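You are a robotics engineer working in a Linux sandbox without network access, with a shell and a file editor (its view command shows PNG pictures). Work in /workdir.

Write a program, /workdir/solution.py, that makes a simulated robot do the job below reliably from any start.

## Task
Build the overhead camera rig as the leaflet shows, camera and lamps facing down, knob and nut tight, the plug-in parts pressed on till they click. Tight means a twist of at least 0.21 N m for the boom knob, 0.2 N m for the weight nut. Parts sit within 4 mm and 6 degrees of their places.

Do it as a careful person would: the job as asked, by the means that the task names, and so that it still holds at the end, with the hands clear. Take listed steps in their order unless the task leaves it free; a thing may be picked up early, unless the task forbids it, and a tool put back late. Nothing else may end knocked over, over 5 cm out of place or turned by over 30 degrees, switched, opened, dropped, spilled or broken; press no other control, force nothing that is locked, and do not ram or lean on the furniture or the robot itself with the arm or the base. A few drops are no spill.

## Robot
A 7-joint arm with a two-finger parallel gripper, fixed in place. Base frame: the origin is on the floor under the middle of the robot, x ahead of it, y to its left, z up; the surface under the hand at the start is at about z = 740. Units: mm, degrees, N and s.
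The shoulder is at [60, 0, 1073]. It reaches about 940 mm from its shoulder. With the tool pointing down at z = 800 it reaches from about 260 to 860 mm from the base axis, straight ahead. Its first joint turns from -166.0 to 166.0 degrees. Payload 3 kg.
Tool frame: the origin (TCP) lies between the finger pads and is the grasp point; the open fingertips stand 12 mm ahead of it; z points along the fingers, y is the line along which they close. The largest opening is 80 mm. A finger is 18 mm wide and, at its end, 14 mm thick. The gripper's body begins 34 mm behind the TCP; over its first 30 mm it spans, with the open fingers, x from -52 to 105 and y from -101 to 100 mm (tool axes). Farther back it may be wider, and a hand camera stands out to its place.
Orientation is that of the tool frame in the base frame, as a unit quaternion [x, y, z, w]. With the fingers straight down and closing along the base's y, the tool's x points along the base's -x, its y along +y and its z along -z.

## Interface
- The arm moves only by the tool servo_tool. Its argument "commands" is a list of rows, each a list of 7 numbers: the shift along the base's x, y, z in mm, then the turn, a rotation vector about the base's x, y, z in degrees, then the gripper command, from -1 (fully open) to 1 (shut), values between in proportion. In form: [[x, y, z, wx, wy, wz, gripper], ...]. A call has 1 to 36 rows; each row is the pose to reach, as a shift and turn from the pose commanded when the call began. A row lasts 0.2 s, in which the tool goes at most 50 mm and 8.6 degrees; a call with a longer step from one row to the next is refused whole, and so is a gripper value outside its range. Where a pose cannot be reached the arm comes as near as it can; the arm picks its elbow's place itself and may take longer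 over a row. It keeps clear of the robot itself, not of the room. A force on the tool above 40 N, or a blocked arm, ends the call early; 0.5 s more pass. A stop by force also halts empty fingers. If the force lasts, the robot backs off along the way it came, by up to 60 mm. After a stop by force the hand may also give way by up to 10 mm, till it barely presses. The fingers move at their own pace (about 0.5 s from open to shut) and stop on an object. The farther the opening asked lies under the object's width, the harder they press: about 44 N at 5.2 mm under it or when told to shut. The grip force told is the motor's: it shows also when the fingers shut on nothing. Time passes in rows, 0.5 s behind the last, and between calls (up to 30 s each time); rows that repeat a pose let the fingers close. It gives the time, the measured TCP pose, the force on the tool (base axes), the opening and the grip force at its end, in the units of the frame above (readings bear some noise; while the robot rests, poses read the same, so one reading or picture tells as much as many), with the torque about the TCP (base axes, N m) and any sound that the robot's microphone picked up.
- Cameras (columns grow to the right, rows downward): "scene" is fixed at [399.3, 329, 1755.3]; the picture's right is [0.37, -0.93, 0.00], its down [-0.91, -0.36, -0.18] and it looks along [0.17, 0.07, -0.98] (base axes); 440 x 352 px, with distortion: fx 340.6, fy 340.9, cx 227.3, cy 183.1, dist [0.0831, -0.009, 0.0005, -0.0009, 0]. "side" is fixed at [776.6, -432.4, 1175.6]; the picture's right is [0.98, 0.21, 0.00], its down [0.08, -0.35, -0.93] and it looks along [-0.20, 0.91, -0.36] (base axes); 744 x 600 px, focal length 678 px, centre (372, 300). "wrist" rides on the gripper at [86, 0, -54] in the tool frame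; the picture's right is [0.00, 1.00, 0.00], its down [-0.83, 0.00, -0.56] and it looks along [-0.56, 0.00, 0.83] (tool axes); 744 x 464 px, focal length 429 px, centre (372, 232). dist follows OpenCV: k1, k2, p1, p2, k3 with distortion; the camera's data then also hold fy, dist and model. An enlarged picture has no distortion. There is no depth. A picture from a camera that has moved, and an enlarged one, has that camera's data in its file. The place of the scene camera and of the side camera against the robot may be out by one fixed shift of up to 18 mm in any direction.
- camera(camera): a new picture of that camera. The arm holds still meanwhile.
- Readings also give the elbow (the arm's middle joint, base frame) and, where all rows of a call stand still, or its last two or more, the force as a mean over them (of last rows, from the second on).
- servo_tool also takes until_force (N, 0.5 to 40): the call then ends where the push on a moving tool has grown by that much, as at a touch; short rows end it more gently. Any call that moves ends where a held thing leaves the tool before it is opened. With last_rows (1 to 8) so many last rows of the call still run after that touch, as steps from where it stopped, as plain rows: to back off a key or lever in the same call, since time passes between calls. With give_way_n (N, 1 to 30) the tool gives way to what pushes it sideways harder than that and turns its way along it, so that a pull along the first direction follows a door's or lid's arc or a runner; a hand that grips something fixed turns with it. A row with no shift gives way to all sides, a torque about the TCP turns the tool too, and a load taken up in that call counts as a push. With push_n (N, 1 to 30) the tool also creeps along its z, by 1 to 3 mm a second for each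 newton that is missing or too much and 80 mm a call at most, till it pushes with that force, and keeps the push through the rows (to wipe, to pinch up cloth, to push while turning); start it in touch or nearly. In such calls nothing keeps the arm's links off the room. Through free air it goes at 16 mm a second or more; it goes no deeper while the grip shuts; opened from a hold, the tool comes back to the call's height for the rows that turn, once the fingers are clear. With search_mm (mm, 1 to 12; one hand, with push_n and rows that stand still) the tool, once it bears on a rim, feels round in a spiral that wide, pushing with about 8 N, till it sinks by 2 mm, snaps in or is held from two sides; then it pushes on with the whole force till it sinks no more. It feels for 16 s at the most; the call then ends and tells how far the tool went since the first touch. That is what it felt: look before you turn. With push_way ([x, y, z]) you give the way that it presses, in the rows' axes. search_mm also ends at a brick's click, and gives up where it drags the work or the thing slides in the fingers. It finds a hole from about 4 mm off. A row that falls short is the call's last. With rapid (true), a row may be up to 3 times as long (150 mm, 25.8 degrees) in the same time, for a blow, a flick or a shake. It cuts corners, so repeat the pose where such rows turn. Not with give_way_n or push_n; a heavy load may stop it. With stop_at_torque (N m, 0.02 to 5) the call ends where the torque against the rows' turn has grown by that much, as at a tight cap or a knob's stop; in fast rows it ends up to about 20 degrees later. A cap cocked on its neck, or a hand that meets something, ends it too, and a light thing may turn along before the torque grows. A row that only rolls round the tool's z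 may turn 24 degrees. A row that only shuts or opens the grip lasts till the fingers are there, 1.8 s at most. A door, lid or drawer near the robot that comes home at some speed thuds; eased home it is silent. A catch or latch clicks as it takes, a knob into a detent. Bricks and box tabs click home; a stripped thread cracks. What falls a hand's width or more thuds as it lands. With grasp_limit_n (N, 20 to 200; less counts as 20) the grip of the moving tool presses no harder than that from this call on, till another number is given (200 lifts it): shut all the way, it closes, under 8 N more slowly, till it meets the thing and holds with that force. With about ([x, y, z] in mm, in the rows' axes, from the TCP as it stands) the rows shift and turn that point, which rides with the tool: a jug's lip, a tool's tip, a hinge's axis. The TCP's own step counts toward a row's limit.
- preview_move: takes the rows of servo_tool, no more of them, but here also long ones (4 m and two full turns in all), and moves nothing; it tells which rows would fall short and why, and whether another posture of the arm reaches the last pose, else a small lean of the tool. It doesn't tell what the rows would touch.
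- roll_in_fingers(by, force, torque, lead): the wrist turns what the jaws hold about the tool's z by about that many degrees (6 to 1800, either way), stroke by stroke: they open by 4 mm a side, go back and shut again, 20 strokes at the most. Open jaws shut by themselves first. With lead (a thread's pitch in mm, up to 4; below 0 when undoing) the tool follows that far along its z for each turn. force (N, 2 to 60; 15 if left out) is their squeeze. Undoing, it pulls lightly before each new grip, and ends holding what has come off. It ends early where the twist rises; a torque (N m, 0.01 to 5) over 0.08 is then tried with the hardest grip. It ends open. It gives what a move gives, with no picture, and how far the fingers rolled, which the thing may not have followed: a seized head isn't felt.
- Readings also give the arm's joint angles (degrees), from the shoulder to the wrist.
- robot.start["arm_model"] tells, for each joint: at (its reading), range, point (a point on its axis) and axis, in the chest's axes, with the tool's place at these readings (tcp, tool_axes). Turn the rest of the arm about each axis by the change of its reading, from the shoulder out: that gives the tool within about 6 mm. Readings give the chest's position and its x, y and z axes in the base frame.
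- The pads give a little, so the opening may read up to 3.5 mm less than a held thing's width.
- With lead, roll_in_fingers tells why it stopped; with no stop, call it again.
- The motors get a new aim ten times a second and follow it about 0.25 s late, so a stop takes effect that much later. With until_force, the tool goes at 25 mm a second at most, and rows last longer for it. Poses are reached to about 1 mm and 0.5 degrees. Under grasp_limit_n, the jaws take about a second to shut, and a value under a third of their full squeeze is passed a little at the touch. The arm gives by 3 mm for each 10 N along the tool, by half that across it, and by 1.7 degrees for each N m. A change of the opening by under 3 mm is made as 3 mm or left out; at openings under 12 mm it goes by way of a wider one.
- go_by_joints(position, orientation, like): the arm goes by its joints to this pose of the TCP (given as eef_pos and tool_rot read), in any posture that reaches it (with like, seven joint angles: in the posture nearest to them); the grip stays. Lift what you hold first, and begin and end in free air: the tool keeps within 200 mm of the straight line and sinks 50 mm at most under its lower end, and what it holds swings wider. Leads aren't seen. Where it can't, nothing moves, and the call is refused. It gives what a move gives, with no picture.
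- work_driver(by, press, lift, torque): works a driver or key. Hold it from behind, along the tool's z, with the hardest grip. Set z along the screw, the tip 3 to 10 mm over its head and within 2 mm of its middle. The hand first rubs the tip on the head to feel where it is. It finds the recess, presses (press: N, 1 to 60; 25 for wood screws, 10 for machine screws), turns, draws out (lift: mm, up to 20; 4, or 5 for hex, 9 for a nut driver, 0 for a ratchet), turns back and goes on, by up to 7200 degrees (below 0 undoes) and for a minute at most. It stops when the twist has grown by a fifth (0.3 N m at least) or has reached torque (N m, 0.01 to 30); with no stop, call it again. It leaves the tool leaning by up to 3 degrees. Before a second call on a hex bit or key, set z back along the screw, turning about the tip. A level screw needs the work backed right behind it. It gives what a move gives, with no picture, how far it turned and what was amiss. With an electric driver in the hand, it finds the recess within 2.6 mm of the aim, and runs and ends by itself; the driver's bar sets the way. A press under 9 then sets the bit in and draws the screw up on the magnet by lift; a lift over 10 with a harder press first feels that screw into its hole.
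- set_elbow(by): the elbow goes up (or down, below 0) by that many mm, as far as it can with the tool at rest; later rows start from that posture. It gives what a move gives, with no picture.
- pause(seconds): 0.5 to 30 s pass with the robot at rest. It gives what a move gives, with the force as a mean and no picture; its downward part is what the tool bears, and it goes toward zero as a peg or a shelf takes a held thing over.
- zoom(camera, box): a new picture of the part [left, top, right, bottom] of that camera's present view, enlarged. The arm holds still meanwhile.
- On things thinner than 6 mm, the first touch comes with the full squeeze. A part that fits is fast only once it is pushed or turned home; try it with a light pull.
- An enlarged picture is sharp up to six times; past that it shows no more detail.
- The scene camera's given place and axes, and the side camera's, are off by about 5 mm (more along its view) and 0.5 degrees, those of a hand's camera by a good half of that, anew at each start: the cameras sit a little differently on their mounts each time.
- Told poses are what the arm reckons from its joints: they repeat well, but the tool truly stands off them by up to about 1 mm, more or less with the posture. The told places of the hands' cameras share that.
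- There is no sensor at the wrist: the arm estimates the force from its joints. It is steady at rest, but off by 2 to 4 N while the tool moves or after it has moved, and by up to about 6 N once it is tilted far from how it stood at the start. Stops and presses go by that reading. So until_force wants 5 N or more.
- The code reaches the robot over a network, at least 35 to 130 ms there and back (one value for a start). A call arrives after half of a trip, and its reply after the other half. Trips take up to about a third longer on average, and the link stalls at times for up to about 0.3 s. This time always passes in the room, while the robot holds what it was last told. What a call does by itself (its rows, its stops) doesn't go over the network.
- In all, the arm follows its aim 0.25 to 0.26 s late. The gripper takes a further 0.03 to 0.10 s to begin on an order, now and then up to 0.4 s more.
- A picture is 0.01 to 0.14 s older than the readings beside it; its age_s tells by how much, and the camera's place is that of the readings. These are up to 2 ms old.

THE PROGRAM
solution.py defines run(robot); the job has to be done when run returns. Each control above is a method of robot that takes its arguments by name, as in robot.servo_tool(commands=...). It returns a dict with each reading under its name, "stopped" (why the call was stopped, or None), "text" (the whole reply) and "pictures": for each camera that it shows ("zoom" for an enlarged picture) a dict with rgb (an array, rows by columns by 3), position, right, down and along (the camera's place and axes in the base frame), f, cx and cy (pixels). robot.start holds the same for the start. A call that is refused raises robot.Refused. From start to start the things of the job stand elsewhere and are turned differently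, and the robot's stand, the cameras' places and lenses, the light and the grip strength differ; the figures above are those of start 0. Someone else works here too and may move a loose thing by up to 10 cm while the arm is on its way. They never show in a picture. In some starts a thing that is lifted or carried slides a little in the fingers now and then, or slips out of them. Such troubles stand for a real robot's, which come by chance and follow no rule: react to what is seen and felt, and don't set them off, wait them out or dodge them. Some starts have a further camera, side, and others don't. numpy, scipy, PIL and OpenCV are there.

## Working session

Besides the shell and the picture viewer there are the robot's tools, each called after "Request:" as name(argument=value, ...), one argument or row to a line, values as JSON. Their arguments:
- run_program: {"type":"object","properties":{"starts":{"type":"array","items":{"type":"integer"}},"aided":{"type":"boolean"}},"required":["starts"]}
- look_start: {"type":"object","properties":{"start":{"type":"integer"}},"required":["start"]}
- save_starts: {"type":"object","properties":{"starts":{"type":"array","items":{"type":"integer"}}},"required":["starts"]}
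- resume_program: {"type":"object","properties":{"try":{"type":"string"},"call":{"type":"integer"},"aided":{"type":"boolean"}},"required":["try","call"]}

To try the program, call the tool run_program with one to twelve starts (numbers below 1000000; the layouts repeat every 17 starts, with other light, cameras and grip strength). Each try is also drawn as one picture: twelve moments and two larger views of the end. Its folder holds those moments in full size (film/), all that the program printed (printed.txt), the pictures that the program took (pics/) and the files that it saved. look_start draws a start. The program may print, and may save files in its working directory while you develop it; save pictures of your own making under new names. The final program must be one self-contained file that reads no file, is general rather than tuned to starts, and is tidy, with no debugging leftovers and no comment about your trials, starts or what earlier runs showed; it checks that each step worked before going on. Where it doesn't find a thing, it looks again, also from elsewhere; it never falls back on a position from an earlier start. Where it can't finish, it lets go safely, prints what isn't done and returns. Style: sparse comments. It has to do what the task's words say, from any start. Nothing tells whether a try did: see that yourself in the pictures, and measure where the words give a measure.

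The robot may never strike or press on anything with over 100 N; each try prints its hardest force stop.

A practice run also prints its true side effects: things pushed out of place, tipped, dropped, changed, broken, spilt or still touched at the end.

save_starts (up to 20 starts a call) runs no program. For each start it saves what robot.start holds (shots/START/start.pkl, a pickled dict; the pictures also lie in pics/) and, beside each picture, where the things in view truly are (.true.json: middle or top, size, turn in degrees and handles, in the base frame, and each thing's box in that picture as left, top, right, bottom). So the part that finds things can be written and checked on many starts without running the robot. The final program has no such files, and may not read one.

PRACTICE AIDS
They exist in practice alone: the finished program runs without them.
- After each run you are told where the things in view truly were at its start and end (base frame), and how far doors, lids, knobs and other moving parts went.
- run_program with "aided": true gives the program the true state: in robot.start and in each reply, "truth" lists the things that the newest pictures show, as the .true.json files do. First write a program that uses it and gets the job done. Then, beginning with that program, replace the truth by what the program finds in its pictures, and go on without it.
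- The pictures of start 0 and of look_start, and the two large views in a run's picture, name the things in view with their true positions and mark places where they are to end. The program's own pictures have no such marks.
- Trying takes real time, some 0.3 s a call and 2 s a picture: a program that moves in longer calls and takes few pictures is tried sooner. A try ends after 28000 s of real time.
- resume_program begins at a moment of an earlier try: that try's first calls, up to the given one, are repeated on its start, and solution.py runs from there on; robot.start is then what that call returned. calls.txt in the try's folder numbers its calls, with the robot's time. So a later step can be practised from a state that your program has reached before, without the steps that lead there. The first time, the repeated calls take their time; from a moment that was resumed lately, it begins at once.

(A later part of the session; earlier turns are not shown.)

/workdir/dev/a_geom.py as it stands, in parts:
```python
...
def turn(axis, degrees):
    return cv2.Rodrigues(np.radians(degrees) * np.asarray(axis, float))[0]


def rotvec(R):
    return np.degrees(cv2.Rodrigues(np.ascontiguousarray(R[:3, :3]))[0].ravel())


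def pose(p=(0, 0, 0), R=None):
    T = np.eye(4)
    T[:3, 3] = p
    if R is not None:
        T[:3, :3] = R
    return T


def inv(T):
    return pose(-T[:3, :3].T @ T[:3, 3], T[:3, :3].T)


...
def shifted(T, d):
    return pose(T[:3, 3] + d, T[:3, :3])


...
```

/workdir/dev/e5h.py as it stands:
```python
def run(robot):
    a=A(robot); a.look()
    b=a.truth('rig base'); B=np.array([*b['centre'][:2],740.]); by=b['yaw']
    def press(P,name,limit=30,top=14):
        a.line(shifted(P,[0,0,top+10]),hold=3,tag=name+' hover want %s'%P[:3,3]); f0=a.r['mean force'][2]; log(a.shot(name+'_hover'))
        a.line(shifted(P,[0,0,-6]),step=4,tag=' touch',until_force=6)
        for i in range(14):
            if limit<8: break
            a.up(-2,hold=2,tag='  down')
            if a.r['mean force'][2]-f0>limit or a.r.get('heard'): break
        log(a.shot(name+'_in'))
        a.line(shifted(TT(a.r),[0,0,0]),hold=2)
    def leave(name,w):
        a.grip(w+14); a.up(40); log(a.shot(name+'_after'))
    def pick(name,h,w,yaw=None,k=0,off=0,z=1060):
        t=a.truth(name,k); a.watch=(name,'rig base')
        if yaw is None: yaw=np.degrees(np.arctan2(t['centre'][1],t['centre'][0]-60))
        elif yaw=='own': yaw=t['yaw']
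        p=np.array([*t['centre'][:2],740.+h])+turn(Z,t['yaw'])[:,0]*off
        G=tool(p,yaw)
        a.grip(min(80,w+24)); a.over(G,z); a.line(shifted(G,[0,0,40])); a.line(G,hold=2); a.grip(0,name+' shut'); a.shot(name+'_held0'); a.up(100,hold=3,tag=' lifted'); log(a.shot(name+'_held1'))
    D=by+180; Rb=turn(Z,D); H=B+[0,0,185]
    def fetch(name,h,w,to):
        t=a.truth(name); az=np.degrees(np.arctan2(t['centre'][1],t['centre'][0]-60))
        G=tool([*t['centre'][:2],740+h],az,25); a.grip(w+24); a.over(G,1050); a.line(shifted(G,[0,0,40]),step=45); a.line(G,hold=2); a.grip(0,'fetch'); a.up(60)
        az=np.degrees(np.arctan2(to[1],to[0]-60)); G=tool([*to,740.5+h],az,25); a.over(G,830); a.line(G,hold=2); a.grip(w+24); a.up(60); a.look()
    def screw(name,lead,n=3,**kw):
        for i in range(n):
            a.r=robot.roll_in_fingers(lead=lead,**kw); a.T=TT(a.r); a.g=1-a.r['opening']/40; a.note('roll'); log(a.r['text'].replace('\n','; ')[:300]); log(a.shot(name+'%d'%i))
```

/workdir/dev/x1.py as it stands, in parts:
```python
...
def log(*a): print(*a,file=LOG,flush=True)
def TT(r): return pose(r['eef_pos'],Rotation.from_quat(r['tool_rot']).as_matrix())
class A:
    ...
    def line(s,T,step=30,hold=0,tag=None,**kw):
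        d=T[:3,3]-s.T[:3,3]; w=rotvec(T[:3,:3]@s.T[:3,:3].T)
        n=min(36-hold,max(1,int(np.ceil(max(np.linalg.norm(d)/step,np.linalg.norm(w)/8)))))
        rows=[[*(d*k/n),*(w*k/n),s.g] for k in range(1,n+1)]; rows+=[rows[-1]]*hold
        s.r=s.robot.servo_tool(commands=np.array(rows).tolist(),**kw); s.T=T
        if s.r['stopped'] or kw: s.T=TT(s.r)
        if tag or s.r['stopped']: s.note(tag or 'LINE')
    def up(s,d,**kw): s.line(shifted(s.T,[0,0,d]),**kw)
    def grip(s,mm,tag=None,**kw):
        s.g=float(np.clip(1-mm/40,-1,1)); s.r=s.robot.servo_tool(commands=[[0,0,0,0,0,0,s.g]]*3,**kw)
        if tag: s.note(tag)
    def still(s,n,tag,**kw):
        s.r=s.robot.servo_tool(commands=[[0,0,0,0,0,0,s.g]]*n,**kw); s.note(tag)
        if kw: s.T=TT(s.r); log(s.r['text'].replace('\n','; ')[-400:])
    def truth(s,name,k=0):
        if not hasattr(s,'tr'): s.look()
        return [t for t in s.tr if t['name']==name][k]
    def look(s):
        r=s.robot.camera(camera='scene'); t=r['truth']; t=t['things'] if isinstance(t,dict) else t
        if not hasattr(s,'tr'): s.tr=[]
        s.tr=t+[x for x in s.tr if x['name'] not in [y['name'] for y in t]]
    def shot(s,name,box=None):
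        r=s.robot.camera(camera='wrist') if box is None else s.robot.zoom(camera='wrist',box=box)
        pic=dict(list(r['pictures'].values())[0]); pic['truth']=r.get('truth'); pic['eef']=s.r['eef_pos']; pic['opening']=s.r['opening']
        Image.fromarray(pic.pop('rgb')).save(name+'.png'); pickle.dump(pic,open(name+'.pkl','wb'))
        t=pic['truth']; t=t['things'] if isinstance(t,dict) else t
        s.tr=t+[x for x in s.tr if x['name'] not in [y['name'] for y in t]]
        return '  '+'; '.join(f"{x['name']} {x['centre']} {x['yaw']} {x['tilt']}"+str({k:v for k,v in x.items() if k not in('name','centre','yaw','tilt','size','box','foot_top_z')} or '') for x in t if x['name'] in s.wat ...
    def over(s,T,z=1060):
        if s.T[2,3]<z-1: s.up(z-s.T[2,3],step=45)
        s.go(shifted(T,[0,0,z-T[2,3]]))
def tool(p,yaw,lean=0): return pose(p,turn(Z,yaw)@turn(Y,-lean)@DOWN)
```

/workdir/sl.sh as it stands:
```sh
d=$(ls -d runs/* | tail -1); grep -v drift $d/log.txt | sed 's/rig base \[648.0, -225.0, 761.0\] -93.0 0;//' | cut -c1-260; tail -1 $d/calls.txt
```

```bash
cd /workdir; sh sl.sh
```

```text
knob grip t=151.4 p=[647.4, -225.1, 960.0] F=[-0.81, -1.82, -0.17] M=[-0.02, 0.16, -0.1] op=6.7 ff=34.8  
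rest t=152.8 p=[647.4, -225.1, 960.0] F=[-1.03, -2.38, -0.15] M=[-0.04, 0.13, -0.11] op=6.7 ff=35.9  
tw -0.7 t=154.2 p=[647.5, -225.0, 960.0] F=[-1.15, -3.04, -0.16] M=[0.03, 0.08, 0.01] op=6.7 ff=34.9  
tw -1.6 t=155.5 p=[647.5, -225.1, 960.0] F=[-1.3, -3.05, 0.06] M=[-0.03, 0.02, 0.05] op=6.7 ff=35.1  
tw -2.8 t=156.9 p=[647.6, -225.1, 960.0] F=[-1.37, -2.94, -0.45] M=[-0.03, -0.01, -0.06] op=6.7 ff=35.7  
tw -3.8 t=158.2 p=[647.6, -225.1, 960.0] F=[-1.41, -2.9, -0.68] M=[-0.02, -0.02, -0.03] op=6.7 ff=34.6  
tw -4.8 t=159.6 p=[647.7, -225.1, 960.0] F=[-1.26, -2.38, -0.84] M=[-0.06, 0.05, 0.05] op=6.7 ff=35.3  
tw -5.8 t=161.0 p=[647.8, -225.1, 960.0] F=[-1.07, -1.98, -0.81] M=[-0.17, 0.04, 0.03] op=6.7 ff=35.0  
tw -6.8 t=162.3 p=[647.8, -225.1, 960.0] F=[-1.19, -1.65, -0.65] M=[-0.13, 0.05, -0.1] op=6.4 ff=35.0  
tw -7.9 t=163.7 p=[647.9, -225.1, 960.0] F=[-0.28, -1.48, -1.14] M=[-0.12, 0.08, -0.12] op=6.4 ff=34.8  
   boom arm [650.0, -182.0, 952.0] 87.0 2; boom knob [505.0, -419.0, 749.0] 83.0 180
back t=165.3 p=[647.7, -225.1, 960.0] F=[-2.03, -1.82, 0.25] M=[-0.09, -0.09, -0.14] op=6.7 ff=34.6  
   boom arm [650.0, -183.0, 952.0] 87.0 2; boom knob [505.0, -419.0, 749.0] 83.0 180
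  fixed [ 2.4  0.  -2.2 -0.1 -0.6  0.1  0.5]
  fixed [-1.3  0.   1.2 -0.1 -0.2 -0.   0. ]
LINE t=180.0 p=[640.0, 42.7, 880.3] F=[-0.7, 1.1, -1.5] M=[-0.1, -0.12, -0.03] op=63.7 ff=0.1 stopped in row 8: the force on the tool passed its limit at  {'stops so far': '1, the hardest at 62 N'}
counterweight shut t=183.3 p=[635.9, 35.3, 756.1] F=[0.09, 0.34, 0.27] M=[0.09, 0.11, -0.08] op=38.1 ff=35.2  {'stops so far': '1, the hardest at 62 N'}
 lifted t=185.6 p=[634.4, 37.2, 855.0] F=[-0.74, 4.5, -5.44] M=[-0.08, 0.04, -0.21] op=38.1 ff=35.2  {'stops so far': '1, the hardest at 62 N'}
  rig base [648.0, -226.0, 763.0] -94.0 2; counterweight [633.0, 37.0, 844.0] 36.0 0; counterweight [618.0, -49.0, 745.0] 162.0 0; counterweight [829.0, -366.0, 745.0] 8.0 0
  fixed [-0.8 -0.1  0.8  0.2 -0.  -0.1  0. ]
weight0 hover want [ 644.3 -294.9  953. ] t=193.6 p=[644.4, -295.5, 1004.9] F=[-0.4, -0.18, -0.98] M=[0.03, -0.01, 0.01] op=38.1 ff=35.3  {'stops so far': '1, the hardest at 62 N'}
  boom arm [650.0, -182.0, 952.0] 86.0 2; counterweight [645.0, -294.0, 994.0] -61.0 1; counterweight [618.0, -49.0, 745.0] 162.0 0; counterweight [829.0, -366.0, 745.0] 8.0 0
 touch t=197.5 p=[644.7, -295.6, 954.2] F=[-0.6, 0.1, 1.1] M=[0.04, -0.05, -0.11] op=37.8 ff=33.5 stopped in row 15: the force on the tool changed by as much  {'stops so far': '1, the hardest at 62 N'}
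  boom arm [650.0, -183.0, 954.0] 87.0 1; counterweight [645.0, -295.0, 943.0] -59.0 2; counterweight [618.0, -49.0, 745.0] 162.0 0; counterweight [829.0, -366.0, 745.0] 8.0 0
  boom arm [650.0, -183.0, 953.0] 87.0 0; counterweight [644.0, -294.0, 944.0] -59.0 0; counterweight [618.0, -49.0, 745.0] 162.0 0; counterweight [829.0, -366.0, 745.0] 8.0 0
  fixed [-7.9 -0.1  8.1  0.1 -0.6 -0.1  0.6]
LINE t=212.0 p=[621.1, -47.1, 941.9] F=[-3.2, 1.4, 4.4] M=[-0.31, -0.01, -0.25] op=63.7 ff=0.1 stopped in row 6: the force on the tool passed its limit at  {'stops so far': '2, the hardest at 62 N'}
LINE t=213.0 p=[623.1, -44.6, 941.7] F=[-3.1, 0.3, 6.2] M=[-0.27, 0.01, -0.2] op=63.7 ff=0.8 stopped in row 2: the force on the tool passed its limit at  {'stops so far': '3, the hardest at 62 N'}
counterweight shut t=214.6 p=[622.7, -44.4, 938.9] F=[-0.81, -0.64, 1.02] M=[0.09, -0.02, -0.12] op=0.0 ff=27.2  {'stops so far': '3, the hardest at 62 N'}
 lifted t=216.8 p=[622.8, -44.6, 1038.7] F=[-0.54, 0.2, -1.74] M=[-0.02, -0.09, -0.17] op=0.0 ff=27.1  {'stops so far': '3, the hardest at 62 N'}
  rig base [645.0, -225.0, 761.0] -96.0 0; counterweight [638.0, -295.0, 944.0] -63.0 0; counterweight [618.0, -49.0, 745.0] 162.0 0; counterweight [829.0, -366.0, 745.0] 8.0 0
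  fixed [-0.5 -0.1  0.6  0.2 -0.  -0.2  0.1]
weight1 hover want [ 644.3 -294.9  963. ] t=222.8 p=[644.5, -294.6, 1005.4] F=[0.05, -0.12, -0.57] M=[0.12, 0.01, 0.04] op=0.0 ff=27.1  {'stops so far': '3, the hardest at 62 N'}
  boom arm [650.0, -183.0, 953.0] 84.0 0; counterweight [638.0, -295.0, 944.0] -63.0 0; counterweight [618.0, -49.0, 745.0] 162.0 0; counterweight [829.0, -366.0, 745.0] 8.0 0
 touch t=224.8 p=[644.2, -295.7, 991.8] F=[-0.7, -1.0, 1.3] M=[0.06, -0.07, -0.07] op=0.0 ff=27.5 stopped in row 6: the force on the tool changed by as much a {'stops so far': '3, the hardest at 62 N'}
  boom arm [650.0, -183.0, 954.0] 84.0 1; counterweight [638.0, -295.0, 943.0] -63.0 1; counterweight [618.0, -49.0, 745.0] 162.0 0; counterweight [829.0, -366.0, 745.0] 8.0 0
  boom arm [650.0, -183.0, 953.0] 83.0 0; counterweight [637.0, -294.0, 944.0] -64.0 0; counterweight [618.0, -49.0, 745.0] 162.0 0; counterweight [829.0, -366.0, 745.0] 8.0 0
  fixed [-0.2  0.1  0.1 -0.2  0.3  0.2 -0.1]
190 237.8 s servo_tool
```

```bash
cd /workdir; python3 - <<'E'
s=open('/workdir/dev/e5h.py').read()
s=s.replace("D=by+180;","D=by;").replace("def press(P,name,limit=30,top=14):","def press(P,name,limit=30,top=14,dz=2):").replace("a.up(-2,hold=2,tag='  down')","a.up(-dz,hold=2,tag='  down')")
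s=s.replace("log(a.r['text'].replace('\\n','; ')[:300]); ","")
s=s.replace("t=a.truth(name); az","t=a.truth(name,k); az").replace("def fetch(name,h,w,to):","def fetch(name,h,w,to,k=0):")
s+='''    def idx(name,near):
        ts=[t for t in a.tr if t['name']==name]; return min(range(len(ts)),key=lambda i:np.hypot(*(np.array(ts[i]['centre'][:2])-near)))
    def away(): a.over(tool([330,250,1050],30),1050); a.look()
    def lie(name,off,h,w):
        t=a.truth(name); u=turn(Z,t['yaw'])[:,0]; a.watch=(name,'rig base','boom arm')
        p=np.array([*t['centre'][:2],740+h])+u*off
        G=tool(p,t['yaw']+180,45); G=pose(p,G[:3,:3]@turn(Z,180))
        a.grip(w+24); a.over(G,900); a.line(shifted(G,[0,0,30])); a.line(G,hold=2); a.grip(0,'shut'); a.up(120,tag='lifted')
        part=pose(np.array([*t['centre'][:2],740+w/2])-u*t['size'][2]/2,turn(Z,t['yaw'])@turn(Y,90)); return inv(part)@G
'''
open('/workdir/dev/e5h.py','w').write(s)
E
cat > dev/e8.py <<'E'
    fetch('boom knob',15,33,(450,-300))
    away(); fetch('counterweight',16,40,(450,-60),idx('counterweight',(829,-366)))
    away()
    hold=lie('thick pole',12,17,27)
    P=pose(B+[0,0,20],turn(Z,by+180))@hold
    a.over(P,980); press(P,'thick',top=22,dz=4); leave('thick',27)
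    t=a.truth('thin pole'); pick('thin pole',70,23,t['yaw']+90,z=960)
    P=tool(B+[0,0,105+70],by+90); a.over(P,1000); press(P,'thin',top=20,dz=4); leave('thin',23)
    t=a.truth('boom arm'); pick('boom arm',14,32,t['yaw']-180,off=-42,z=1000)
    P=tool(H+[0,0,14],D-180); a.over(P,1000); press(P,'boom',top=28,limit=0); leave('boom',32)
    away(); pick('boom knob',13,33,z=1020)
    P=tool(H+[0,0,20+13],D+90); a.over(P,1020); a.watch=('boom knob','rig base','boom arm'); press(P,'knob',limit=0,top=10)
    screw('knob',1.25,n=1,by=1800,force=15,torque=0.3)
    screw('knobb',1.25,n=1,by=1800,force=15,torque=0.3)
    leave('knob',33)
    S=H+Rb@[-70,0,0]
    for k,near in enumerate(((635,35),(618,-49),(450,-60))):
        away()
        pick('counterweight',14,40,k=idx('counterweight',near),z=1050,yaw=-90)
        P=tool(S+[0,0,14+10*k+14],D); a.over(P,1040); a.watch=('counterweight','boom arm'); press(P,'weight%d'%k,limit=0,top=42-10*k); leave('weight%d'%k,40)
    away()
    pick('weight nut',14,27,z=1050)
    P=tool(S+[0,0,44+14],D+90); a.over(P,1040); a.watch=('weight nut','boom arm','rig base'); press(P,'nut',limit=0,top=14)
    screw('nut',1.25,n=1,by=1800,force=15,torque=0.3)
    screw('nutb',1.25,n=1,by=1800,force=15,torque=0.3)
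    leave('nut',27)
E
cat dev/a_geom.py dev/d_kin.py dev/x1.py dev/e5h.py dev/e8.py > solution.py
```

```text
(no output)
```

Request:
run_program(
  starts=[27],
  aided=true,
)

```text
start 27: the program crashed; ended at 19 s after 11 calls; force stops 0; side effects: rig knob is still touched; picture: runs/014_start27/film.png
truly, at the start (base frame, mm): rig base middle [648.0, -225.0, 761.0], turned -93.0 degrees; boom arm middle [612.0, -396.0, 768.0], turned 178.0 degrees; counterweight middle [635.0, 36.0, 745.0], turned 35.0 degrees; counterweight middle [618.0, -48.0, 745.0], turned 162.0 degrees; counterweight middle [829.0, -366.0, 745.0], turned 8.0 degrees; small camera middle [533.0, -101.0, 761.0], turned -4.0 degrees; puck lamp middle [778.0, 65.0, 755.0], turned 2.0 degrees; puck lamp middle [790.0, -139.0, 755.0], turned -42.0 degrees; thick pole middle [719.0, -61.0, 753.0], turned 171.0 degrees; thin pole middle [833.0, -19.0, 796.0], turned -67.0 degrees; boom knob middle [700.0, -568.0, 749.0], turned 141.0 degrees; weight nut middle [540.0, -5.0, 748.0], turned 138.0 degrees; camera battery middle [517.0, -165.0, 749.0], turned 37.0 degrees; plug-in microphone middle [775.0, -442.0, 750.0], turned 46.0 degrees; foam windshield middle [567.0, -522.0, 755.0], turned -4.0 degrees
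truly, at the end (base frame, mm): rig base middle [648.0, -225.0, 761.0], turned -93.0 degrees; boom arm middle [612.0, -396.0, 768.0], turned 178.0 degrees; counterweight middle [635.0, 36.0, 745.0], turned 35.0 degrees; counterweight middle [618.0, -48.0, 745.0], turned 162.0 degrees; counterweight middle [829.0, -366.0, 745.0], turned 8.0 degrees; small camera middle [533.0, -101.0, 761.0], turned -4.0 degrees; puck lamp middle [778.0, 65.0, 755.0], turned 2.0 degrees; puck lamp middle [790.0, -139.0, 755.0], turned -42.0 degrees; thick pole middle [719.0, -61.0, 753.0], turned 171.0 degrees; thin pole middle [833.0, -19.0, 796.0], turned -67.0 degrees; boom knob middle [450.0, -300.0, 824.0], turned 145.0 degrees; weight nut middle [540.0, -5.0, 748.0], turned 138.0 degrees; camera battery middle [517.0, -165.0, 749.0], turned 37.0 degrees; plug-in microphone middle [775.0, -442.0, 750.0], turned 46.0 degrees; foam windshield middle [567.0, -522.0, 755.0], turned -4.0 degrees; corn cob round middle [596.0, -677.0, 759.0], turned -90.0 degrees
Traceback (most recent call last):
  File "solution.py", line 363, in run
    fetch('boom knob',15,33,(450,-300))
    ~~~~~^^^^^^^^^^^^^^^^^^^^^^^^^^^^^^
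  File "solution.py", line 350, in fetch
    az=np.degrees(np.arctan2(to[1],to[0]-60)); G=tool([*to,740.5+h],az,25); a.over(G,830); a.line(G,hold=2); a.grip(w+24); a.up(60); a.look()
                                                                            ~~~~~~^^^^^^^
  File "solution.py", line 323, in over
    s.go(shifted(T,[0,0,z-T[2,3]]))
    ~~~~^^^^^^^^^^^^^^^^^^^^^^^^^^^
  File "solution.py", line 292, in go
    s.r=s.robot.go_by_joints(position=T[:3,3].tolist(),orientation=Rotation.from_matrix(T[:3,:3]).as_quat().tolist(),like=q.tolist()); log('  fixed',np.array(s.r['joint angles'])-q)
        ~~~~~~~~~~~~~~~~~~~~^^^^^^^^^^^^^^^^^^^^^^^^^^^^^^^^^^^^^^^^^^^^^^^^^^^^^^^^^^^^^^^^^^^^^^^^^^^^^^^^^^^^^^^^^^^^^^^^^^^^^^^^^
Refused: it found no way there; nothing moved
```

```bash
cd /workdir; sh sl.sh | sed 's/M=\[[^]]*\]//' | grep -v fixed | cut -c1-190
```

```text
fetch t=13.4 p=[699.9, -567.3, 755.1] F=[1.6, 0.32, -0.01]  op=32.0 ff=36.4  
10 19.1 s servo_tool
```

```bash
cd /workdir; sed -i 's/G=tool(\[\*to,740.5+h\],az,25)/G=tool([*to,740.5+h],az+80,25)/' dev/e5h.py
python3 - <<'E'
s=open('/workdir/dev/x1.py').read()
s=s.replace("            s.r=s.robot.go_by_joints(position=T[:3,3].tolist(),orientation=Rotation.from_matrix(T[:3,:3]).as_quat().tolist(),like=q.tolist()); log('  fixed',np.array(s.r['joint angles'])-q)","""            try: s.r=s.robot.go_by_joints(position=T[:3,3].tolist(),orientation=Rotation.from_matrix(T[:3,:3]).as_quat().tolist(),like=q.tolist())
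            except s.robot.Refused: log('refused',q)""")
open('/workdir/dev/x1.py','w').write(s)
E
cat dev/a_geom.py dev/d_kin.py dev/x1.py dev/e5h.py dev/e8.py > solution.py
```

```text
(no output)
```

Request:
run_program(
  starts=[27],
  aided=true,
)

```text
start 27: the program ran to its end; ended at 590 s after 233 calls; force stops 0; side effects: none; picture: runs/015_start27/film.png
truly, at the start (base frame, mm): rig base middle [648.0, -225.0, 761.0], turned -93.0 degrees; boom arm middle [612.0, -396.0, 768.0], turned 178.0 degrees; counterweight middle [635.0, 36.0, 745.0], turned 35.0 degrees; counterweight middle [618.0, -48.0, 745.0], turned 162.0 degrees; counterweight middle [829.0, -366.0, 745.0], turned 8.0 degrees; small camera middle [533.0, -101.0, 761.0], turned -4.0 degrees; puck lamp middle [778.0, 65.0, 755.0], turned 2.0 degrees; puck lamp middle [790.0, -139.0, 755.0], turned -42.0 degrees; thick pole middle [719.0, -61.0, 753.0], turned 171.0 degrees; thin pole middle [833.0, -19.0, 796.0], turned -67.0 degrees; boom knob middle [700.0, -568.0, 749.0], turned 141.0 degrees; weight nut middle [540.0, -5.0, 748.0], turned 138.0 degrees; camera battery middle [517.0, -165.0, 749.0], turned 37.0 degrees; plug-in microphone middle [775.0, -442.0, 750.0], turned 46.0 degrees; foam windshield middle [567.0, -522.0, 755.0], turned -4.0 degrees
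truly, at the end (base frame, mm): rig base middle [648.0, -225.0, 761.0], turned -93.0 degrees; boom arm middle [645.0, -266.0, 955.0], turned -94.0 degrees; counterweight middle [653.0, -155.0, 943.0], turned 32.0 degrees; counterweight middle [653.0, -155.0, 953.0], turned 159.0 degrees; counterweight middle [653.0, -154.0, 963.0], turned 101.0 degrees; small camera middle [534.0, -101.0, 761.0], turned -4.0 degrees; puck lamp middle [778.0, 65.0, 755.0], turned 2.0 degrees; puck lamp middle [790.0, -139.0, 755.0], turned -42.0 degrees; thick pole middle [648.0, -225.0, 813.0], turned -93.0 degrees; thin pole middle [648.0, -225.0, 902.0], turned -93.0 degrees; boom knob middle [648.0, -225.0, 955.0], turned 111.0 degrees; weight nut middle [653.0, -154.0, 977.0], turned 25.0 degrees; camera battery middle [517.0, -165.0, 749.0], turned 37.0 degrees; plug-in microphone middle [775.0, -442.0, 750.0], turned 46.0 degrees; foam windshield middle [567.0, -522.0, 755.0], turned -4.0 degrees; leaflet middle [955.0, -298.0, 882.0], turned -90.0 degrees
```

```bash
cd /workdir; sh sl.sh | sed 's/M=\[[^]]*\]//' | cut -c1-170 | grep -v "  down.*  $"
```

```text
fetch t=13.4 p=[700.1, -567.6, 755.0] F=[1.81, 0.63, 1.26]  op=32.0 ff=35.8  
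fetch t=47.4 p=[829.3, -365.8, 756.1] F=[1.94, 2.14, -0.44]  op=37.8 ff=35.8  
shut t=80.0 p=[707.4, -59.2, 757.4] F=[1.74, 1.29, -0.83]  op=27.0 ff=36.0  
lifted t=81.4 p=[707.0, -58.6, 876.9] F=[3.2, 0.1, -2.5]  op=27.0 ff=36.5  
thick hover want [ 647.8 -228.5  824.5] t=91.9 p=[647.9, -228.0, 856.8] F=[0.38, 0.64, -3.23]  op=27.0 ff=35.8  
   boom arm [612.0, -396.0, 768.0] 178.0 0; thick pole [648.0, -224.0, 844.0] -93.0 0
 touch t=93.8 p=[648.1, -227.9, 844.8] F=[0.2, 1.4, -2.3]  op=27.0 ff=36.2 stopped in row 5: the force on the tool changed by as much a 
  down t=102.6 p=[648.1, -228.8, 825.0] F=[-5.61, 3.22, 18.61]  op=27.0 ff=35.9  {'heard': 'snap'}
   boom arm [612.0, -396.0, 768.0] 178.0 0; thick pole [648.0, -225.0, 813.0] -93.0 0
   boom arm [612.0, -396.0, 768.0] 178.0 0; thick pole [648.0, -225.0, 813.0] -93.0 0
thin pole shut t=117.0 p=[835.1, -20.2, 819.1] F=[-1.12, 1.05, 13.17]  op=22.3 ff=36.2  
 lifted t=119.3 p=[833.2, -19.4, 910.1] F=[0.17, 0.84, -2.83]  op=22.3 ff=36.1  
   thin pole [833.0, -20.0, 888.0] -67.0 1
thin hover want [ 648. -225.  915.] t=126.3 p=[648.1, -224.8, 944.6] F=[0.61, 1.72, -0.82]  op=22.3 ff=36.0  
   thin pole [648.0, -225.0, 922.0] -93.0 2
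 touch t=128.6 p=[648.0, -224.6, 925.2] F=[1.1, 0.4, -0.3]  op=22.3 ff=36.4 stopped in row 7: the force on the tool changed by as much a 
  down t=132.4 p=[648.5, -225.1, 924.3] F=[-5.84, 2.26, 19.15]  op=22.3 ff=35.8  {'heard': 'snap'}
   thin pole [648.0, -225.0, 902.0] -93.0 0
   thin pole [648.0, -225.0, 902.0] -93.0 0
boom arm shut t=145.6 p=[653.8, -398.0, 754.0] F=[-0.08, 2.08, -1.42]  op=32.0 ff=36.1  
 lifted t=148.0 p=[654.4, -397.8, 853.9] F=[1.52, 0.89, -2.81]  op=32.0 ff=36.1  
   boom arm [612.0, -396.0, 868.0] 178.0 0
boom hover want [ 648. -225.  939.] t=155.7 p=[647.8, -224.5, 977.3] F=[0.01, 1.33, -3.59]  op=32.0 ff=35.8  
   boom arm [645.0, -266.0, 991.0] -93.0 0
 touch t=158.2 p=[648.6, -225.1, 955.8] F=[2.1, -0.6, -3.3]  op=32.0 ff=36.1 stopped in row 8: the force on the tool changed by as much a 
   boom arm [646.0, -267.0, 970.0] -93.0 0
   boom arm [645.0, -268.0, 952.0] -93.0 2
boom knob shut t=182.1 p=[449.9, -299.3, 752.5] F=[1.74, 0.28, -1.39]  op=31.7 ff=35.8  
 lifted t=184.5 p=[450.0, -299.1, 852.8] F=[1.18, 1.44, -2.18]  op=31.7 ff=35.8  
   boom knob [450.0, -299.0, 849.0] -135.0 0
knob hover want [ 648. -225.  958.] t=190.3 p=[647.8, -225.5, 978.4] F=[1.06, 0.67, -2.05]  op=31.7 ff=35.7  
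   boom arm [645.0, -268.0, 952.0] -93.0 2; boom knob [648.0, -225.0, 975.0] -101.0 0
 touch t=192.4 p=[647.8, -225.1, 965.5] F=[-0.4, 0.7, -0.7]  op=31.7 ff=36.1 stopped in row 5: the force on the tool changed by as much a 
   boom arm [645.0, -268.0, 952.0] -93.0 2; boom knob [648.0, -225.0, 962.0] -101.0 0
roll t=260.5 p=[648.0, -225.9, 961.5] F=[-0.06, 1.07, -1.49]  op=49.0 ff=0.1  {'fingers rolled': 1020.0, 'strokes': 7}
   boom arm [646.0, -268.0, 952.0] -93.0 2; boom knob [648.0, -225.0, 958.0] -42.0 0
roll t=323.0 p=[648.3, -225.2, 958.5] F=[-0.01, 1.17, -1.72]  op=49.0 ff=0.2  {'fingers rolled': 930.0, 'strokes': 6}
   boom arm [646.0, -268.0, 952.0] -93.0 2; boom knob [648.0, -225.0, 955.0] 110.0 0
   boom arm [646.0, -268.0, 952.0] -93.0 2; boom knob [648.0, -225.0, 955.0] 110.0 0
counterweight shut t=345.2 p=[635.1, 36.0, 754.4] F=[0.21, 1.19, -0.27]  op=39.2 ff=35.6  
 lifted t=347.6 p=[634.9, 36.3, 853.9] F=[0.01, 1.85, -2.85]  op=39.2 ff=36.0  
   counterweight [635.0, 36.0, 845.0] 35.0 0; counterweight [618.0, -48.0, 745.0] 162.0 0; counterweight [450.0, -60.0, 745.0] 105.0 0
weight0 hover want [ 651.7 -155.1  953. ] t=354.6 p=[651.9, -155.1, 1004.5] F=[0.77, -0.1, -0.45]  op=39.2 ff=36.1  
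  boom arm [646.0, -268.0, 952.0] -93.0 2; counterweight [652.0, -156.0, 995.0] 32.0 0; counterweight [618.0, -48.0, 745.0] 162.0 0; counterweight [450.0, -60.0, 745.0] 1
 touch t=358.8 p=[652.2, -154.9, 952.0] F=[1.2, 1.2, 0.4]  op=39.2 ff=36.5 stopped in row 15: the force on the tool changed by as much  
  boom arm [646.0, -266.0, 955.0] -93.0 2; counterweight [652.0, -155.0, 943.0] 32.0 2; counterweight [618.0, -48.0, 745.0] 162.0 0; counterweight [450.0, -60.0, 745.0] 1
  boom arm [646.0, -267.0, 953.0] -93.0 0; counterweight [652.0, -156.0, 944.0] 32.0 0; counterweight [618.0, -48.0, 745.0] 162.0 0; counterweight [450.0, -60.0, 745.0] 1
counterweight shut t=381.9 p=[618.5, -47.9, 754.5] F=[1.06, 0.71, -0.86]  op=37.8 ff=36.1  
 lifted t=384.3 p=[618.5, -48.3, 853.7] F=[0.55, 0.3, -0.86]  op=37.8 ff=36.3  
   counterweight [652.0, -156.0, 944.0] 32.0 0; counterweight [618.0, -49.0, 844.0] 162.0 0; counterweight [450.0, -60.0, 745.0] 105.0 0
weight1 hover want [ 651.7 -155.1  963. ] t=390.9 p=[651.8, -155.5, 1005.1] F=[0.47, 0.87, -1.59]  op=37.8 ff=35.6  
  boom arm [646.0, -267.0, 953.0] -93.0 0; counterweight [652.0, -156.0, 944.0] 32.0 0; counterweight [652.0, -156.0, 996.0] 159.0 0; counterweight [450.0, -60.0, 745.0] 
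 touch t=394.4 p=[652.3, -154.6, 962.8] F=[0.3, 1.0, 0.3]  op=37.8 ff=36.0 stopped in row 12: the force on the tool changed by as much  
  boom arm [646.0, -267.0, 955.0] -93.0 1; counterweight [652.0, -155.0, 943.0] 32.0 1; counterweight [652.0, -155.0, 953.0] 159.0 0; counterweight [450.0, -60.0, 745.0] 
  boom arm [646.0, -267.0, 955.0] -93.0 2; counterweight [652.0, -155.0, 943.0] 32.0 2; counterweight [652.0, -155.0, 953.0] 159.0 2; counterweight [450.0, -60.0, 745.0] 
counterweight shut t=416.1 p=[450.4, -59.7, 754.2] F=[1.2, 1.1, -1.21]  op=39.2 ff=36.3  
 lifted t=418.5 p=[449.7, -60.5, 853.9] F=[0.44, 1.31, -2.47]  op=39.2 ff=36.3  
   counterweight [652.0, -155.0, 943.0] 32.0 2; counterweight [652.0, -155.0, 953.0] 159.0 2; counterweight [450.0, -61.0, 845.0] 105.0 0
weight2 hover want [ 651.7 -155.1  973. ] t=426.9 p=[651.4, -154.7, 1004.7] F=[0.99, 0.65, -1.86]  op=39.2 ff=35.8  
  boom arm [646.0, -267.0, 955.0] -93.0 2; counterweight [652.0, -155.0, 943.0] 32.0 2; counterweight [652.0, -155.0, 953.0] 159.0 2; counterweight [651.0, -155.0, 996.0]
 touch t=430.1 p=[652.0, -153.9, 972.1] F=[-0.6, -1.4, -0.1]  op=39.2 ff=35.9 stopped in row 10: the force on the tool changed by as much  
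  boom arm [646.0, -266.0, 955.0] -93.0 2; counterweight [652.0, -155.0, 943.0] 32.0 2; counterweight [652.0, -155.0, 953.0] 159.0 2; counterweight [652.0, -154.0, 963.0]
  boom arm [646.0, -266.0, 955.0] -93.0 2; counterweight [652.0, -155.0, 943.0] 32.0 2; counterweight [652.0, -155.0, 953.0] 159.0 2; counterweight [652.0, -155.0, 963.0]
weight nut shut t=451.4 p=[539.8, -5.1, 753.8] F=[-0.91, 1.33, -1.52]  op=26.3 ff=35.3  
 lifted t=453.8 p=[540.4, -4.6, 854.3] F=[0.18, -1.03, -1.24]  op=26.3 ff=35.9  
   weight nut [541.0, -5.0, 849.0] 138.0 0
nut hover want [ 651.7 -155.1  983. ] t=461.7 p=[651.5, -154.9, 1006.8] F=[2.14, 0.53, 0.29]  op=26.3 ff=35.9  
   boom arm [646.0, -266.0, 955.0] -93.0 2; weight nut [652.0, -155.0, 1002.0] 136.0 0
 touch t=464.1 p=[652.4, -154.8, 989.5] F=[0.9, 2.1, -1.2]  op=26.3 ff=36.4 stopped in row 7: the force on the tool changed by as much a 
   boom arm [645.0, -267.0, 954.0] -94.0 1; weight nut [653.0, -155.0, 985.0] 136.0 1
roll t=526.8 p=[651.5, -154.9, 988.1] F=[0.34, 0.44, 0.6]  op=41.4 ff=0.0  {'fingers rolled': 1010.0, 'strokes': 7}
   boom arm [646.0, -266.0, 955.0] -93.0 2; weight nut [652.0, -154.0, 980.0] -152.0 2
roll t=587.6 p=[652.5, -153.5, 986.7] F=[0.35, 0.17, -0.35]  op=41.0 ff=0.1  {'fingers rolled': 910.0, 'strokes': 6}
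   boom arm [645.0, -266.0, 955.0] -94.0 2; weight nut [653.0, -154.0, 977.0] 25.0 2
   boom arm [645.0, -266.0, 955.0] -94.0 2; weight nut [653.0, -154.0, 977.0] 25.0 2
233 590.4 s camera
```

```bash
cd /workdir; cat > dev/e9.py <<'E'
    S=H+Rb@[-70,0,0]
    def tighten(name,P,w):
        a.over(P,1020); a.grip(w+16); a.line(P,hold=2)
        for i in range(3):
            screw(name,1.25,n=1,by=1800,force=15,torque=0.3)
            if a.r['stopped']: break
        a.line(pose(a.T[:3,3],P[:3,:3]),hold=2); a.grip(0); a.still(4,'rest'); a.T=TT(a.r); P=a.T
        for i in range(8):
            a.line(pose(a.T[:3,3],turn(Z,-.5)@a.T[:3,:3]),hold=3); log('tw %.1f'%rotvec(TT(a.r)[:3,:3]@P[:3,:3].T)[2],a.r['ft_torque'],a.r.get('heard',''))
        log(a.shot('tw'))
        a.line(P,hold=3,tag='back'); leave(name,w)
    a.watch=('boom knob','rig base','boom arm','weight nut')
    tighten('knob',tool(H+[0,0,20+15],D+90),33)
    tighten('nut',tool(S+[0,0,44+15],D+90),27)
    away(); t=a.truth('small camera'); pick('small camera',30,41,t['yaw'],z=1060)
    C=H+Rb@[135,0,0]
    P=tool(C+[0,0,-9+30],D+180); a.over(P,1040); a.watch=('small camera','boom arm','rig base'); press(P,'camera',limit=14,top=24); leave('camera',41)
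    away(); t=a.truth('camera battery'); pick('camera battery',19,24,t['yaw'],z=1060)
    P=tool(C+[0,0,-9+38+19],D+180); a.over(P,1040); a.watch=('camera battery','small camera','boom arm','rig base'); press(P,'battery',limit=24,top=8); leave('battery',24)
E
cat dev/a_geom.py dev/d_kin.py dev/x1.py dev/e5h.py dev/e9.py > solution.py
```

```text
(no output)
```

Request:
resume_program(
  try="015_start27",
  call=233,
  aided=true,
)

```text
start 27: the program ran to its end; ended at 801 s after 110 calls; force stops 0; side effects: none; picture: runs/016_start27/film.png
truly, at the start (base frame, mm): rig base middle [648.0, -225.0, 761.0], turned -93.0 degrees; boom arm middle [612.0, -396.0, 768.0], turned 178.0 degrees; counterweight middle [635.0, 36.0, 745.0], turned 35.0 degrees; counterweight middle [618.0, -48.0, 745.0], turned 162.0 degrees; counterweight middle [829.0, -366.0, 745.0], turned 8.0 degrees; small camera middle [533.0, -101.0, 761.0], turned -4.0 degrees; puck lamp middle [778.0, 65.0, 755.0], turned 2.0 degrees; puck lamp middle [790.0, -139.0, 755.0], turned -42.0 degrees; thick pole middle [719.0, -61.0, 753.0], turned 171.0 degrees; thin pole middle [833.0, -19.0, 796.0], turned -67.0 degrees; boom knob middle [700.0, -568.0, 749.0], turned 141.0 degrees; weight nut middle [540.0, -5.0, 748.0], turned 138.0 degrees; camera battery middle [517.0, -165.0, 749.0], turned 37.0 degrees; plug-in microphone middle [775.0, -442.0, 750.0], turned 46.0 degrees; foam windshield middle [567.0, -522.0, 755.0], turned -4.0 degrees
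truly, at the end (base frame, mm): rig base middle [648.0, -225.0, 761.0], turned -92.0 degrees; boom arm middle [645.0, -268.0, 953.0], turned -93.0 degrees; counterweight middle [652.0, -156.0, 944.0], turned 32.0 degrees; counterweight middle [651.0, -156.0, 954.0], turned 159.0 degrees; counterweight middle [651.0, -155.0, 964.0], turned 101.0 degrees; small camera middle [641.0, -360.0, 939.0], turned 87.0 degrees; puck lamp middle [778.0, 65.0, 755.0], turned 2.0 degrees; puck lamp middle [790.0, -139.0, 755.0], turned -42.0 degrees; thick pole middle [648.0, -225.0, 813.0], turned -93.0 degrees; thin pole middle [648.0, -225.0, 902.0], turned -93.0 degrees; boom knob middle [648.0, -225.0, 954.0], turned -99.0 degrees; weight nut middle [651.0, -156.0, 978.0], turned 130.0 degrees; camera battery middle [641.0, -360.0, 965.0], turned 87.0 degrees; plug-in microphone middle [775.0, -442.0, 750.0], turned 46.0 degrees; foam windshield middle [567.0, -522.0, 755.0], turned -4.0 degrees; leaflet middle [955.0, -298.0, 882.0], turned -90.0 degrees
```

```bash
cd /workdir; sh sl.sh | cut -c1-200
```

```text
roll t=624.0 p=[647.9, -225.1, 959.4] F=[1.52, 0.4, 0.54] M=[-0.06, 0.14, -0.03] op=48.2 ff=0.0 the twist at the wrist rose to the torque asked for {'fingers rolled': 204.0, 'strokes': 4}
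   boom arm [645.0, -267.0, 953.0] -94.0 0; boom knob [648.0, -225.0, 954.0] -96.0 0; weight nut [653.0, -155.0, 979.0] 25.0 0
rest t=629.2 p=[647.9, -224.9, 959.4] F=[0.27, -0.03, 0.29] M=[0.0, 0.05, -0.07] op=32.0 ff=36.5  
tw -0.1 [0.0, 0.07, 0.15] 
tw -0.5 [-0.07, 0.05, 0.29] 
tw -0.8 [-0.04, 0.12, 0.32] 
tw -1.1 [-0.1, 0.1, 0.31] 
tw -1.5 [-0.1, 0.11, 0.3] 
tw -2.0 [-0.08, 0.09, 0.31] 
tw -2.5 [-0.09, 0.09, 0.32] 
tw -3.2 [-0.02, 0.09, 0.41] 
   boom arm [645.0, -267.0, 953.0] -94.0 0; boom knob [648.0, -225.0, 954.0] -99.0 0; weight nut [653.0, -155.0, 979.0] 25.0 0
back t=642.7 p=[647.9, -225.1, 959.4] F=[0.48, 1.32, 0.13] M=[-0.08, 0.14, -0.33] op=32.0 ff=36.2  
   boom arm [645.0, -267.0, 953.0] -94.0 0; boom knob [648.0, -225.0, 954.0] -99.0 0; weight nut [653.0, -155.0, 979.0] 25.0 0
roll t=688.6 p=[652.9, -155.4, 983.3] F=[1.66, 0.35, -0.54] M=[-0.03, 0.25, 0.01] op=40.3 ff=0.1 the twist at the wrist rose to the torque asked for {'fingers rolled': 253.0, 'strokes': 5}
   boom arm [645.0, -267.0, 953.0] -94.0 0; boom knob [648.0, -225.0, 954.0] -99.0 0; weight nut [653.0, -155.0, 978.0] 131.0 0
rest t=694.5 p=[652.8, -155.3, 983.0] F=[2.56, 1.24, 0.08] M=[-0.07, 0.41, 0.09] op=26.3 ff=35.7  
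tw -0.2 [-0.08, 0.36, 0.25] 
tw -0.5 [-0.07, 0.36, 0.32] 
tw -1.1 [-0.03, 0.45, 0.2] 
tw -1.8 [-0.01, 0.42, 0.16] 
tw -2.1 [-0.03, 0.4, 0.16] 
tw -2.8 [-0.05, 0.38, 0.21] 
tw -3.0 [-0.03, 0.38, 0.27] 
tw -3.7 [-0.1, 0.31, 0.28] 
   boom arm [645.0, -267.0, 953.0] -94.0 0; boom knob [648.0, -225.0, 954.0] -99.0 0; weight nut [653.0, -155.0, 978.0] 129.0 0
back t=707.9 p=[652.8, -155.3, 983.0] F=[0.12, 0.2, -0.54] M=[-0.07, -0.02, -0.16] op=26.3 ff=35.8  
   boom arm [645.0, -267.0, 953.0] -94.0 0; boom knob [648.0, -225.0, 954.0] -99.0 0; weight nut [653.0, -155.0, 978.0] 129.0 0
small camera shut t=729.4 p=[533.7, -100.9, 770.5] F=[-0.17, 0.51, 3.65] M=[0.05, 0.12, -0.01] op=42.8 ff=36.5  
 lifted t=731.8 p=[533.4, -100.9, 870.3] F=[0.59, 1.01, -1.05] M=[-0.05, 0.15, -0.02] op=42.8 ff=35.8  
   small camera [534.0, -101.0, 861.0] -4.0 0
camera hover want [ 640.9 -359.8  946. ] t=738.4 p=[641.1, -360.0, 979.9] F=[1.67, 0.6, -2.14] M=[0.07, 0.32, 0.03] op=42.8 ff=36.0  
   boom arm [645.0, -267.0, 953.0] -94.0 0; small camera [641.0, -360.0, 971.0] 87.0 0
 touch t=740.8 p=[640.8, -359.7, 958.9] F=[-0.2, 1.3, 1.2] M=[-0.06, 0.15, -0.02] op=42.8 ff=35.8 stopped in row 7: the force on the tool changed by as much a 
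  down t=742.0 p=[640.5, -359.7, 956.5] F=[-0.9, 1.02, 0.86] M=[0.03, 0.09, 0.02] op=42.8 ff=35.8  
  down t=743.3 p=[640.4, -360.1, 955.8] F=[-1.1, 1.23, 1.9] M=[-0.07, 0.01, -0.06] op=42.8 ff=36.2  
  down t=744.5 p=[640.2, -359.9, 955.1] F=[-1.66, 1.41, 2.56] M=[-0.12, 0.03, -0.08] op=42.8 ff=35.4  
  down t=745.8 p=[640.3, -359.7, 950.8] F=[-2.03, 0.02, 3.05] M=[0.01, 0.11, -0.06] op=42.8 ff=36.2  
  down t=747.0 p=[640.5, -359.9, 950.6] F=[-2.93, 0.54, 2.61] M=[-0.03, 0.12, -0.03] op=42.8 ff=36.0  
  down t=748.3 p=[640.4, -360.0, 950.4] F=[-2.16, -0.17, 5.91] M=[0.08, 0.18, -0.05] op=42.8 ff=36.3  
  down t=749.5 p=[640.5, -360.1, 950.4] F=[-3.18, -0.97, 9.23] M=[0.11, 0.22, 0.0] op=42.8 ff=35.8  
  down t=750.8 p=[640.6, -360.2, 950.3] F=[-3.93, -0.57, 12.43] M=[0.12, 0.27, 0.03] op=42.8 ff=35.6  
   boom arm [645.0, -268.0, 953.0] -93.0 0; small camera [640.0, -360.0, 941.0] 87.0 0
   boom arm [645.0, -267.0, 953.0] -93.0 0; small camera [640.0, -360.0, 939.0] 87.0 0
camera battery shut t=776.0 p=[517.8, -161.1, 759.2] F=[2.02, 0.83, 0.57] M=[0.02, 0.3, 0.0] op=23.0 ff=36.3  
 lifted t=778.4 p=[517.9, -160.8, 859.1] F=[-0.61, 0.38, -1.14] M=[-0.09, 0.02, -0.09] op=23.0 ff=35.8  
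   camera battery [518.0, -161.0, 849.0] 37.0 0
battery hover want [ 640.9 -359.8  973. ] t=785.3 p=[640.9, -359.9, 990.9] F=[0.89, 1.77, -0.87] M=[-0.1, 0.1, -0.01] op=23.0 ff=35.2  
   boom arm [645.0, -267.0, 953.0] -93.0 0; small camera [640.0, -360.0, 939.0] 87.0 0; camera battery [641.0, -360.0, 981.0] 87.0 0
 touch t=787.4 p=[641.1, -360.1, 975.5] F=[-0.4, 1.2, 1.7] M=[-0.09, 0.07, 0.01] op=23.0 ff=36.0 stopped in row 6: the force on the tool changed by as much a 
  down t=788.7 p=[641.1, -360.2, 975.3] F=[-0.76, 1.22, 4.21] M=[-0.07, 0.09, 0.0] op=23.0 ff=35.8  
  down t=789.9 p=[641.2, -360.4, 975.1] F=[-1.62, 1.89, 7.59] M=[-0.04, 0.12, -0.02] op=23.0 ff=36.0  
  down t=791.2 p=[641.3, -360.5, 975.0] F=[-2.59, 2.5, 10.89] M=[-0.03, 0.14, -0.03] op=23.0 ff=35.9  
  down t=792.5 p=[641.4, -360.5, 974.8] F=[-3.63, 1.01, 13.62] M=[0.06, 0.1, -0.02] op=23.0 ff=35.8  
  down t=793.7 p=[641.3, -360.4, 974.8] F=[-1.94, 0.02, 14.79] M=[0.03, 0.11, 0.04] op=23.0 ff=35.9  
  down t=795.0 p=[641.4, -360.5, 974.5] F=[-2.31, 0.86, 18.14] M=[0.0, 0.09, 0.03] op=23.0 ff=35.7  
  down t=796.2 p=[641.6, -360.6, 973.7] F=[-2.71, 1.52, 18.73] M=[-0.07, 0.29, 0.12] op=23.0 ff=36.1  {'heard': 'snap'}
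  rig base [648.0, -225.0, 761.0] -92.0 0; boom arm [645.0, -268.0, 953.0] -93.0 0; small camera [641.0, -360.0, 938.0] 87.0 0; camera battery [641.0, -360.0, 964.0] 87.0 0
  rig base [648.0, -225.0, 761.0] -92.0 0; boom arm [645.0, -268.0, 953.0] -93.0 0; small camera [641.0, -360.0, 939.0] 87.0 0; camera battery [641.0, -360.0, 965.0] 87.0 0
343 800.5 s camera
```

```bash
cd /workdir; python3 - <<'E'
s=open('/workdir/dev/e9.py').read()
s=s.replace("        for i in range(8):\n            a.line(pose(a.T[:3,3],turn(Z,-.5)","        for i in range(0):\n            a.line(pose(a.T[:3,3],turn(Z,-.5)")
s=s.replace("pick('small camera',30,41","pick('small camera',37,41").replace("-9+30]","-9+37]").replace("limit=14,top=24","limit=24,top=24,dz=3")
s+='''    for side,near in((1,(778,65)),(-1,(790,-139))):
        away(); pick('puck lamp',29,40,k=idx('puck lamp',near),z=1060,yaw=-20)
        P=tool(H+Rb@[135,62*side,-2+29],D+90); a.over(P,1050); a.watch=('puck lamp','boom arm','rig base'); press(P,'lamp%d'%side,limit=24,top=16,dz=3); leave('lamp%d'%side,40)
    away(); t=a.truth('plug-in microphone'); G=tool([*t['centre'][:2],757],t['yaw']-90,30)
    a.grip(68); a.over(G,1060); a.line(shifted(G,[0,0,40]),step=45); a.line(G,hold=2); a.grip(0,'mic ends'); a.shot('mic_ends'); a.up(60)
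    G=tool([450,-100,757.5],-170,30); a.over(shifted(G,[0,0,0]),1070); a.line(G,hold=2,step=45); a.grip(68); a.up(60); away()
    hold=lie('plug-in microphone',-2,16.5,20)
    P=pose(H+Rb@[62,0,14],turn(Z,D+90+180))@hold; log(P)
    if P[0,2]<0: P=pose(H+Rb@[62,0,14],turn(Z,D+90))@hold
    a.over(P,1060); a.watch=('plug-in microphone','boom arm','rig base'); press(P,'mic',limit=28,top=12,dz=3); leave('mic',20); a.up(50)
    away(); pick('foam windshield',16,28,z=1070,yaw=90)
    P=tool(H+Rb@[62,0,14+30+16],D+180); a.over(P,1060); a.watch=('plug-in microphone','foam windshield','boom arm','rig base'); press(P,'wind',limit=28,top=20,dz=3); leave('wind',28)
    a.watch=('boom knob','rig base','boom arm','weight nut','camera battery')
    a.grip(0); P=tool(C+[0,0,49+12],D+90); a.over(P,1050); press(P,'tip',limit=34,top=4,dz=3); a.up(40)
    P=tool(H+[0,0,20+15],D); a.over(P,1050); a.grip(48); a.line(P,hold=2); a.grip(0); a.still(4,'rest'); a.T=TT(a.r); P=a.T
    for i in range(16):
        a.line(pose(a.T[:3,3],turn(Z,-2)@a.T[:3,:3]),hold=3); log('tw %.1f'%rotvec(TT(a.r)[:3,:3]@P[:3,:3].T)[2],a.r['ft_torque'],a.r.get('heard',''))
        if i%4==3: log(a.shot('tw'))
    leave('knob',33)
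'''
open('/workdir/dev/e10.py','w').write(s)
E
cat dev/a_geom.py dev/d_kin.py dev/x1.py dev/e5h.py dev/e10.py > solution.py
```

```text
(no output)
```

Request:
resume_program(
  try="015_start27",
  call=233,
  aided=true,
)

```text
start 27: the program ran to its end; ended at 1113 s after 317 calls; force stops 3, the hardest at 77 N; side effects: none; picture: runs/017_start27/film.png
truly, at the start (base frame, mm): rig base middle [648.0, -225.0, 761.0], turned -93.0 degrees; boom arm middle [612.0, -396.0, 768.0], turned 178.0 degrees; counterweight middle [635.0, 36.0, 745.0], turned 35.0 degrees; counterweight middle [618.0, -48.0, 745.0], turned 162.0 degrees; counterweight middle [829.0, -366.0, 745.0], turned 8.0 degrees; small camera middle [533.0, -101.0, 761.0], turned -4.0 degrees; puck lamp middle [778.0, 65.0, 755.0], turned 2.0 degrees; puck lamp middle [790.0, -139.0, 755.0], turned -42.0 degrees; thick pole middle [719.0, -61.0, 753.0], turned 171.0 degrees; thin pole middle [833.0, -19.0, 796.0], turned -67.0 degrees; boom knob middle [700.0, -568.0, 749.0], turned 141.0 degrees; weight nut middle [540.0, -5.0, 748.0], turned 138.0 degrees; camera battery middle [517.0, -165.0, 749.0], turned 37.0 degrees; plug-in microphone middle [775.0, -442.0, 750.0], turned 46.0 degrees; foam windshield middle [567.0, -522.0, 755.0], turned -4.0 degrees
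truly, at the end (base frame, mm): rig base middle [629.0, -247.0, 805.0], turned -85.0 degrees; boom arm middle [686.0, -425.0, 866.0], turned -88.0 degrees; counterweight middle [681.0, -360.0, 957.0], turned 34.0 degrees; counterweight middle [684.0, -368.0, 962.0], turned -174.0 degrees; counterweight middle [687.0, -376.0, 967.0], turned 122.0 degrees; small camera middle [684.0, -462.0, 779.0], turned 92.0 degrees; puck lamp middle [790.0, -139.0, 755.0], turned -42.0 degrees; thick pole middle [644.0, -289.0, 831.0], turned -86.0 degrees; thin pole middle [670.0, -361.0, 876.0], turned -86.0 degrees; boom knob middle [685.0, -404.0, 902.0], turned -80.0 degrees; weight nut middle [690.0, -387.0, 974.0], turned 164.0 degrees; camera battery middle [692.0, -483.0, 792.0], turned 92.0 degrees; plug-in microphone middle [448.0, -101.0, 750.0], turned -169.0 degrees; foam windshield middle [570.0, -531.0, 755.0], turned -4.0 degrees; leaflet middle [955.0, -298.0, 882.0], turned -90.0 degrees
```

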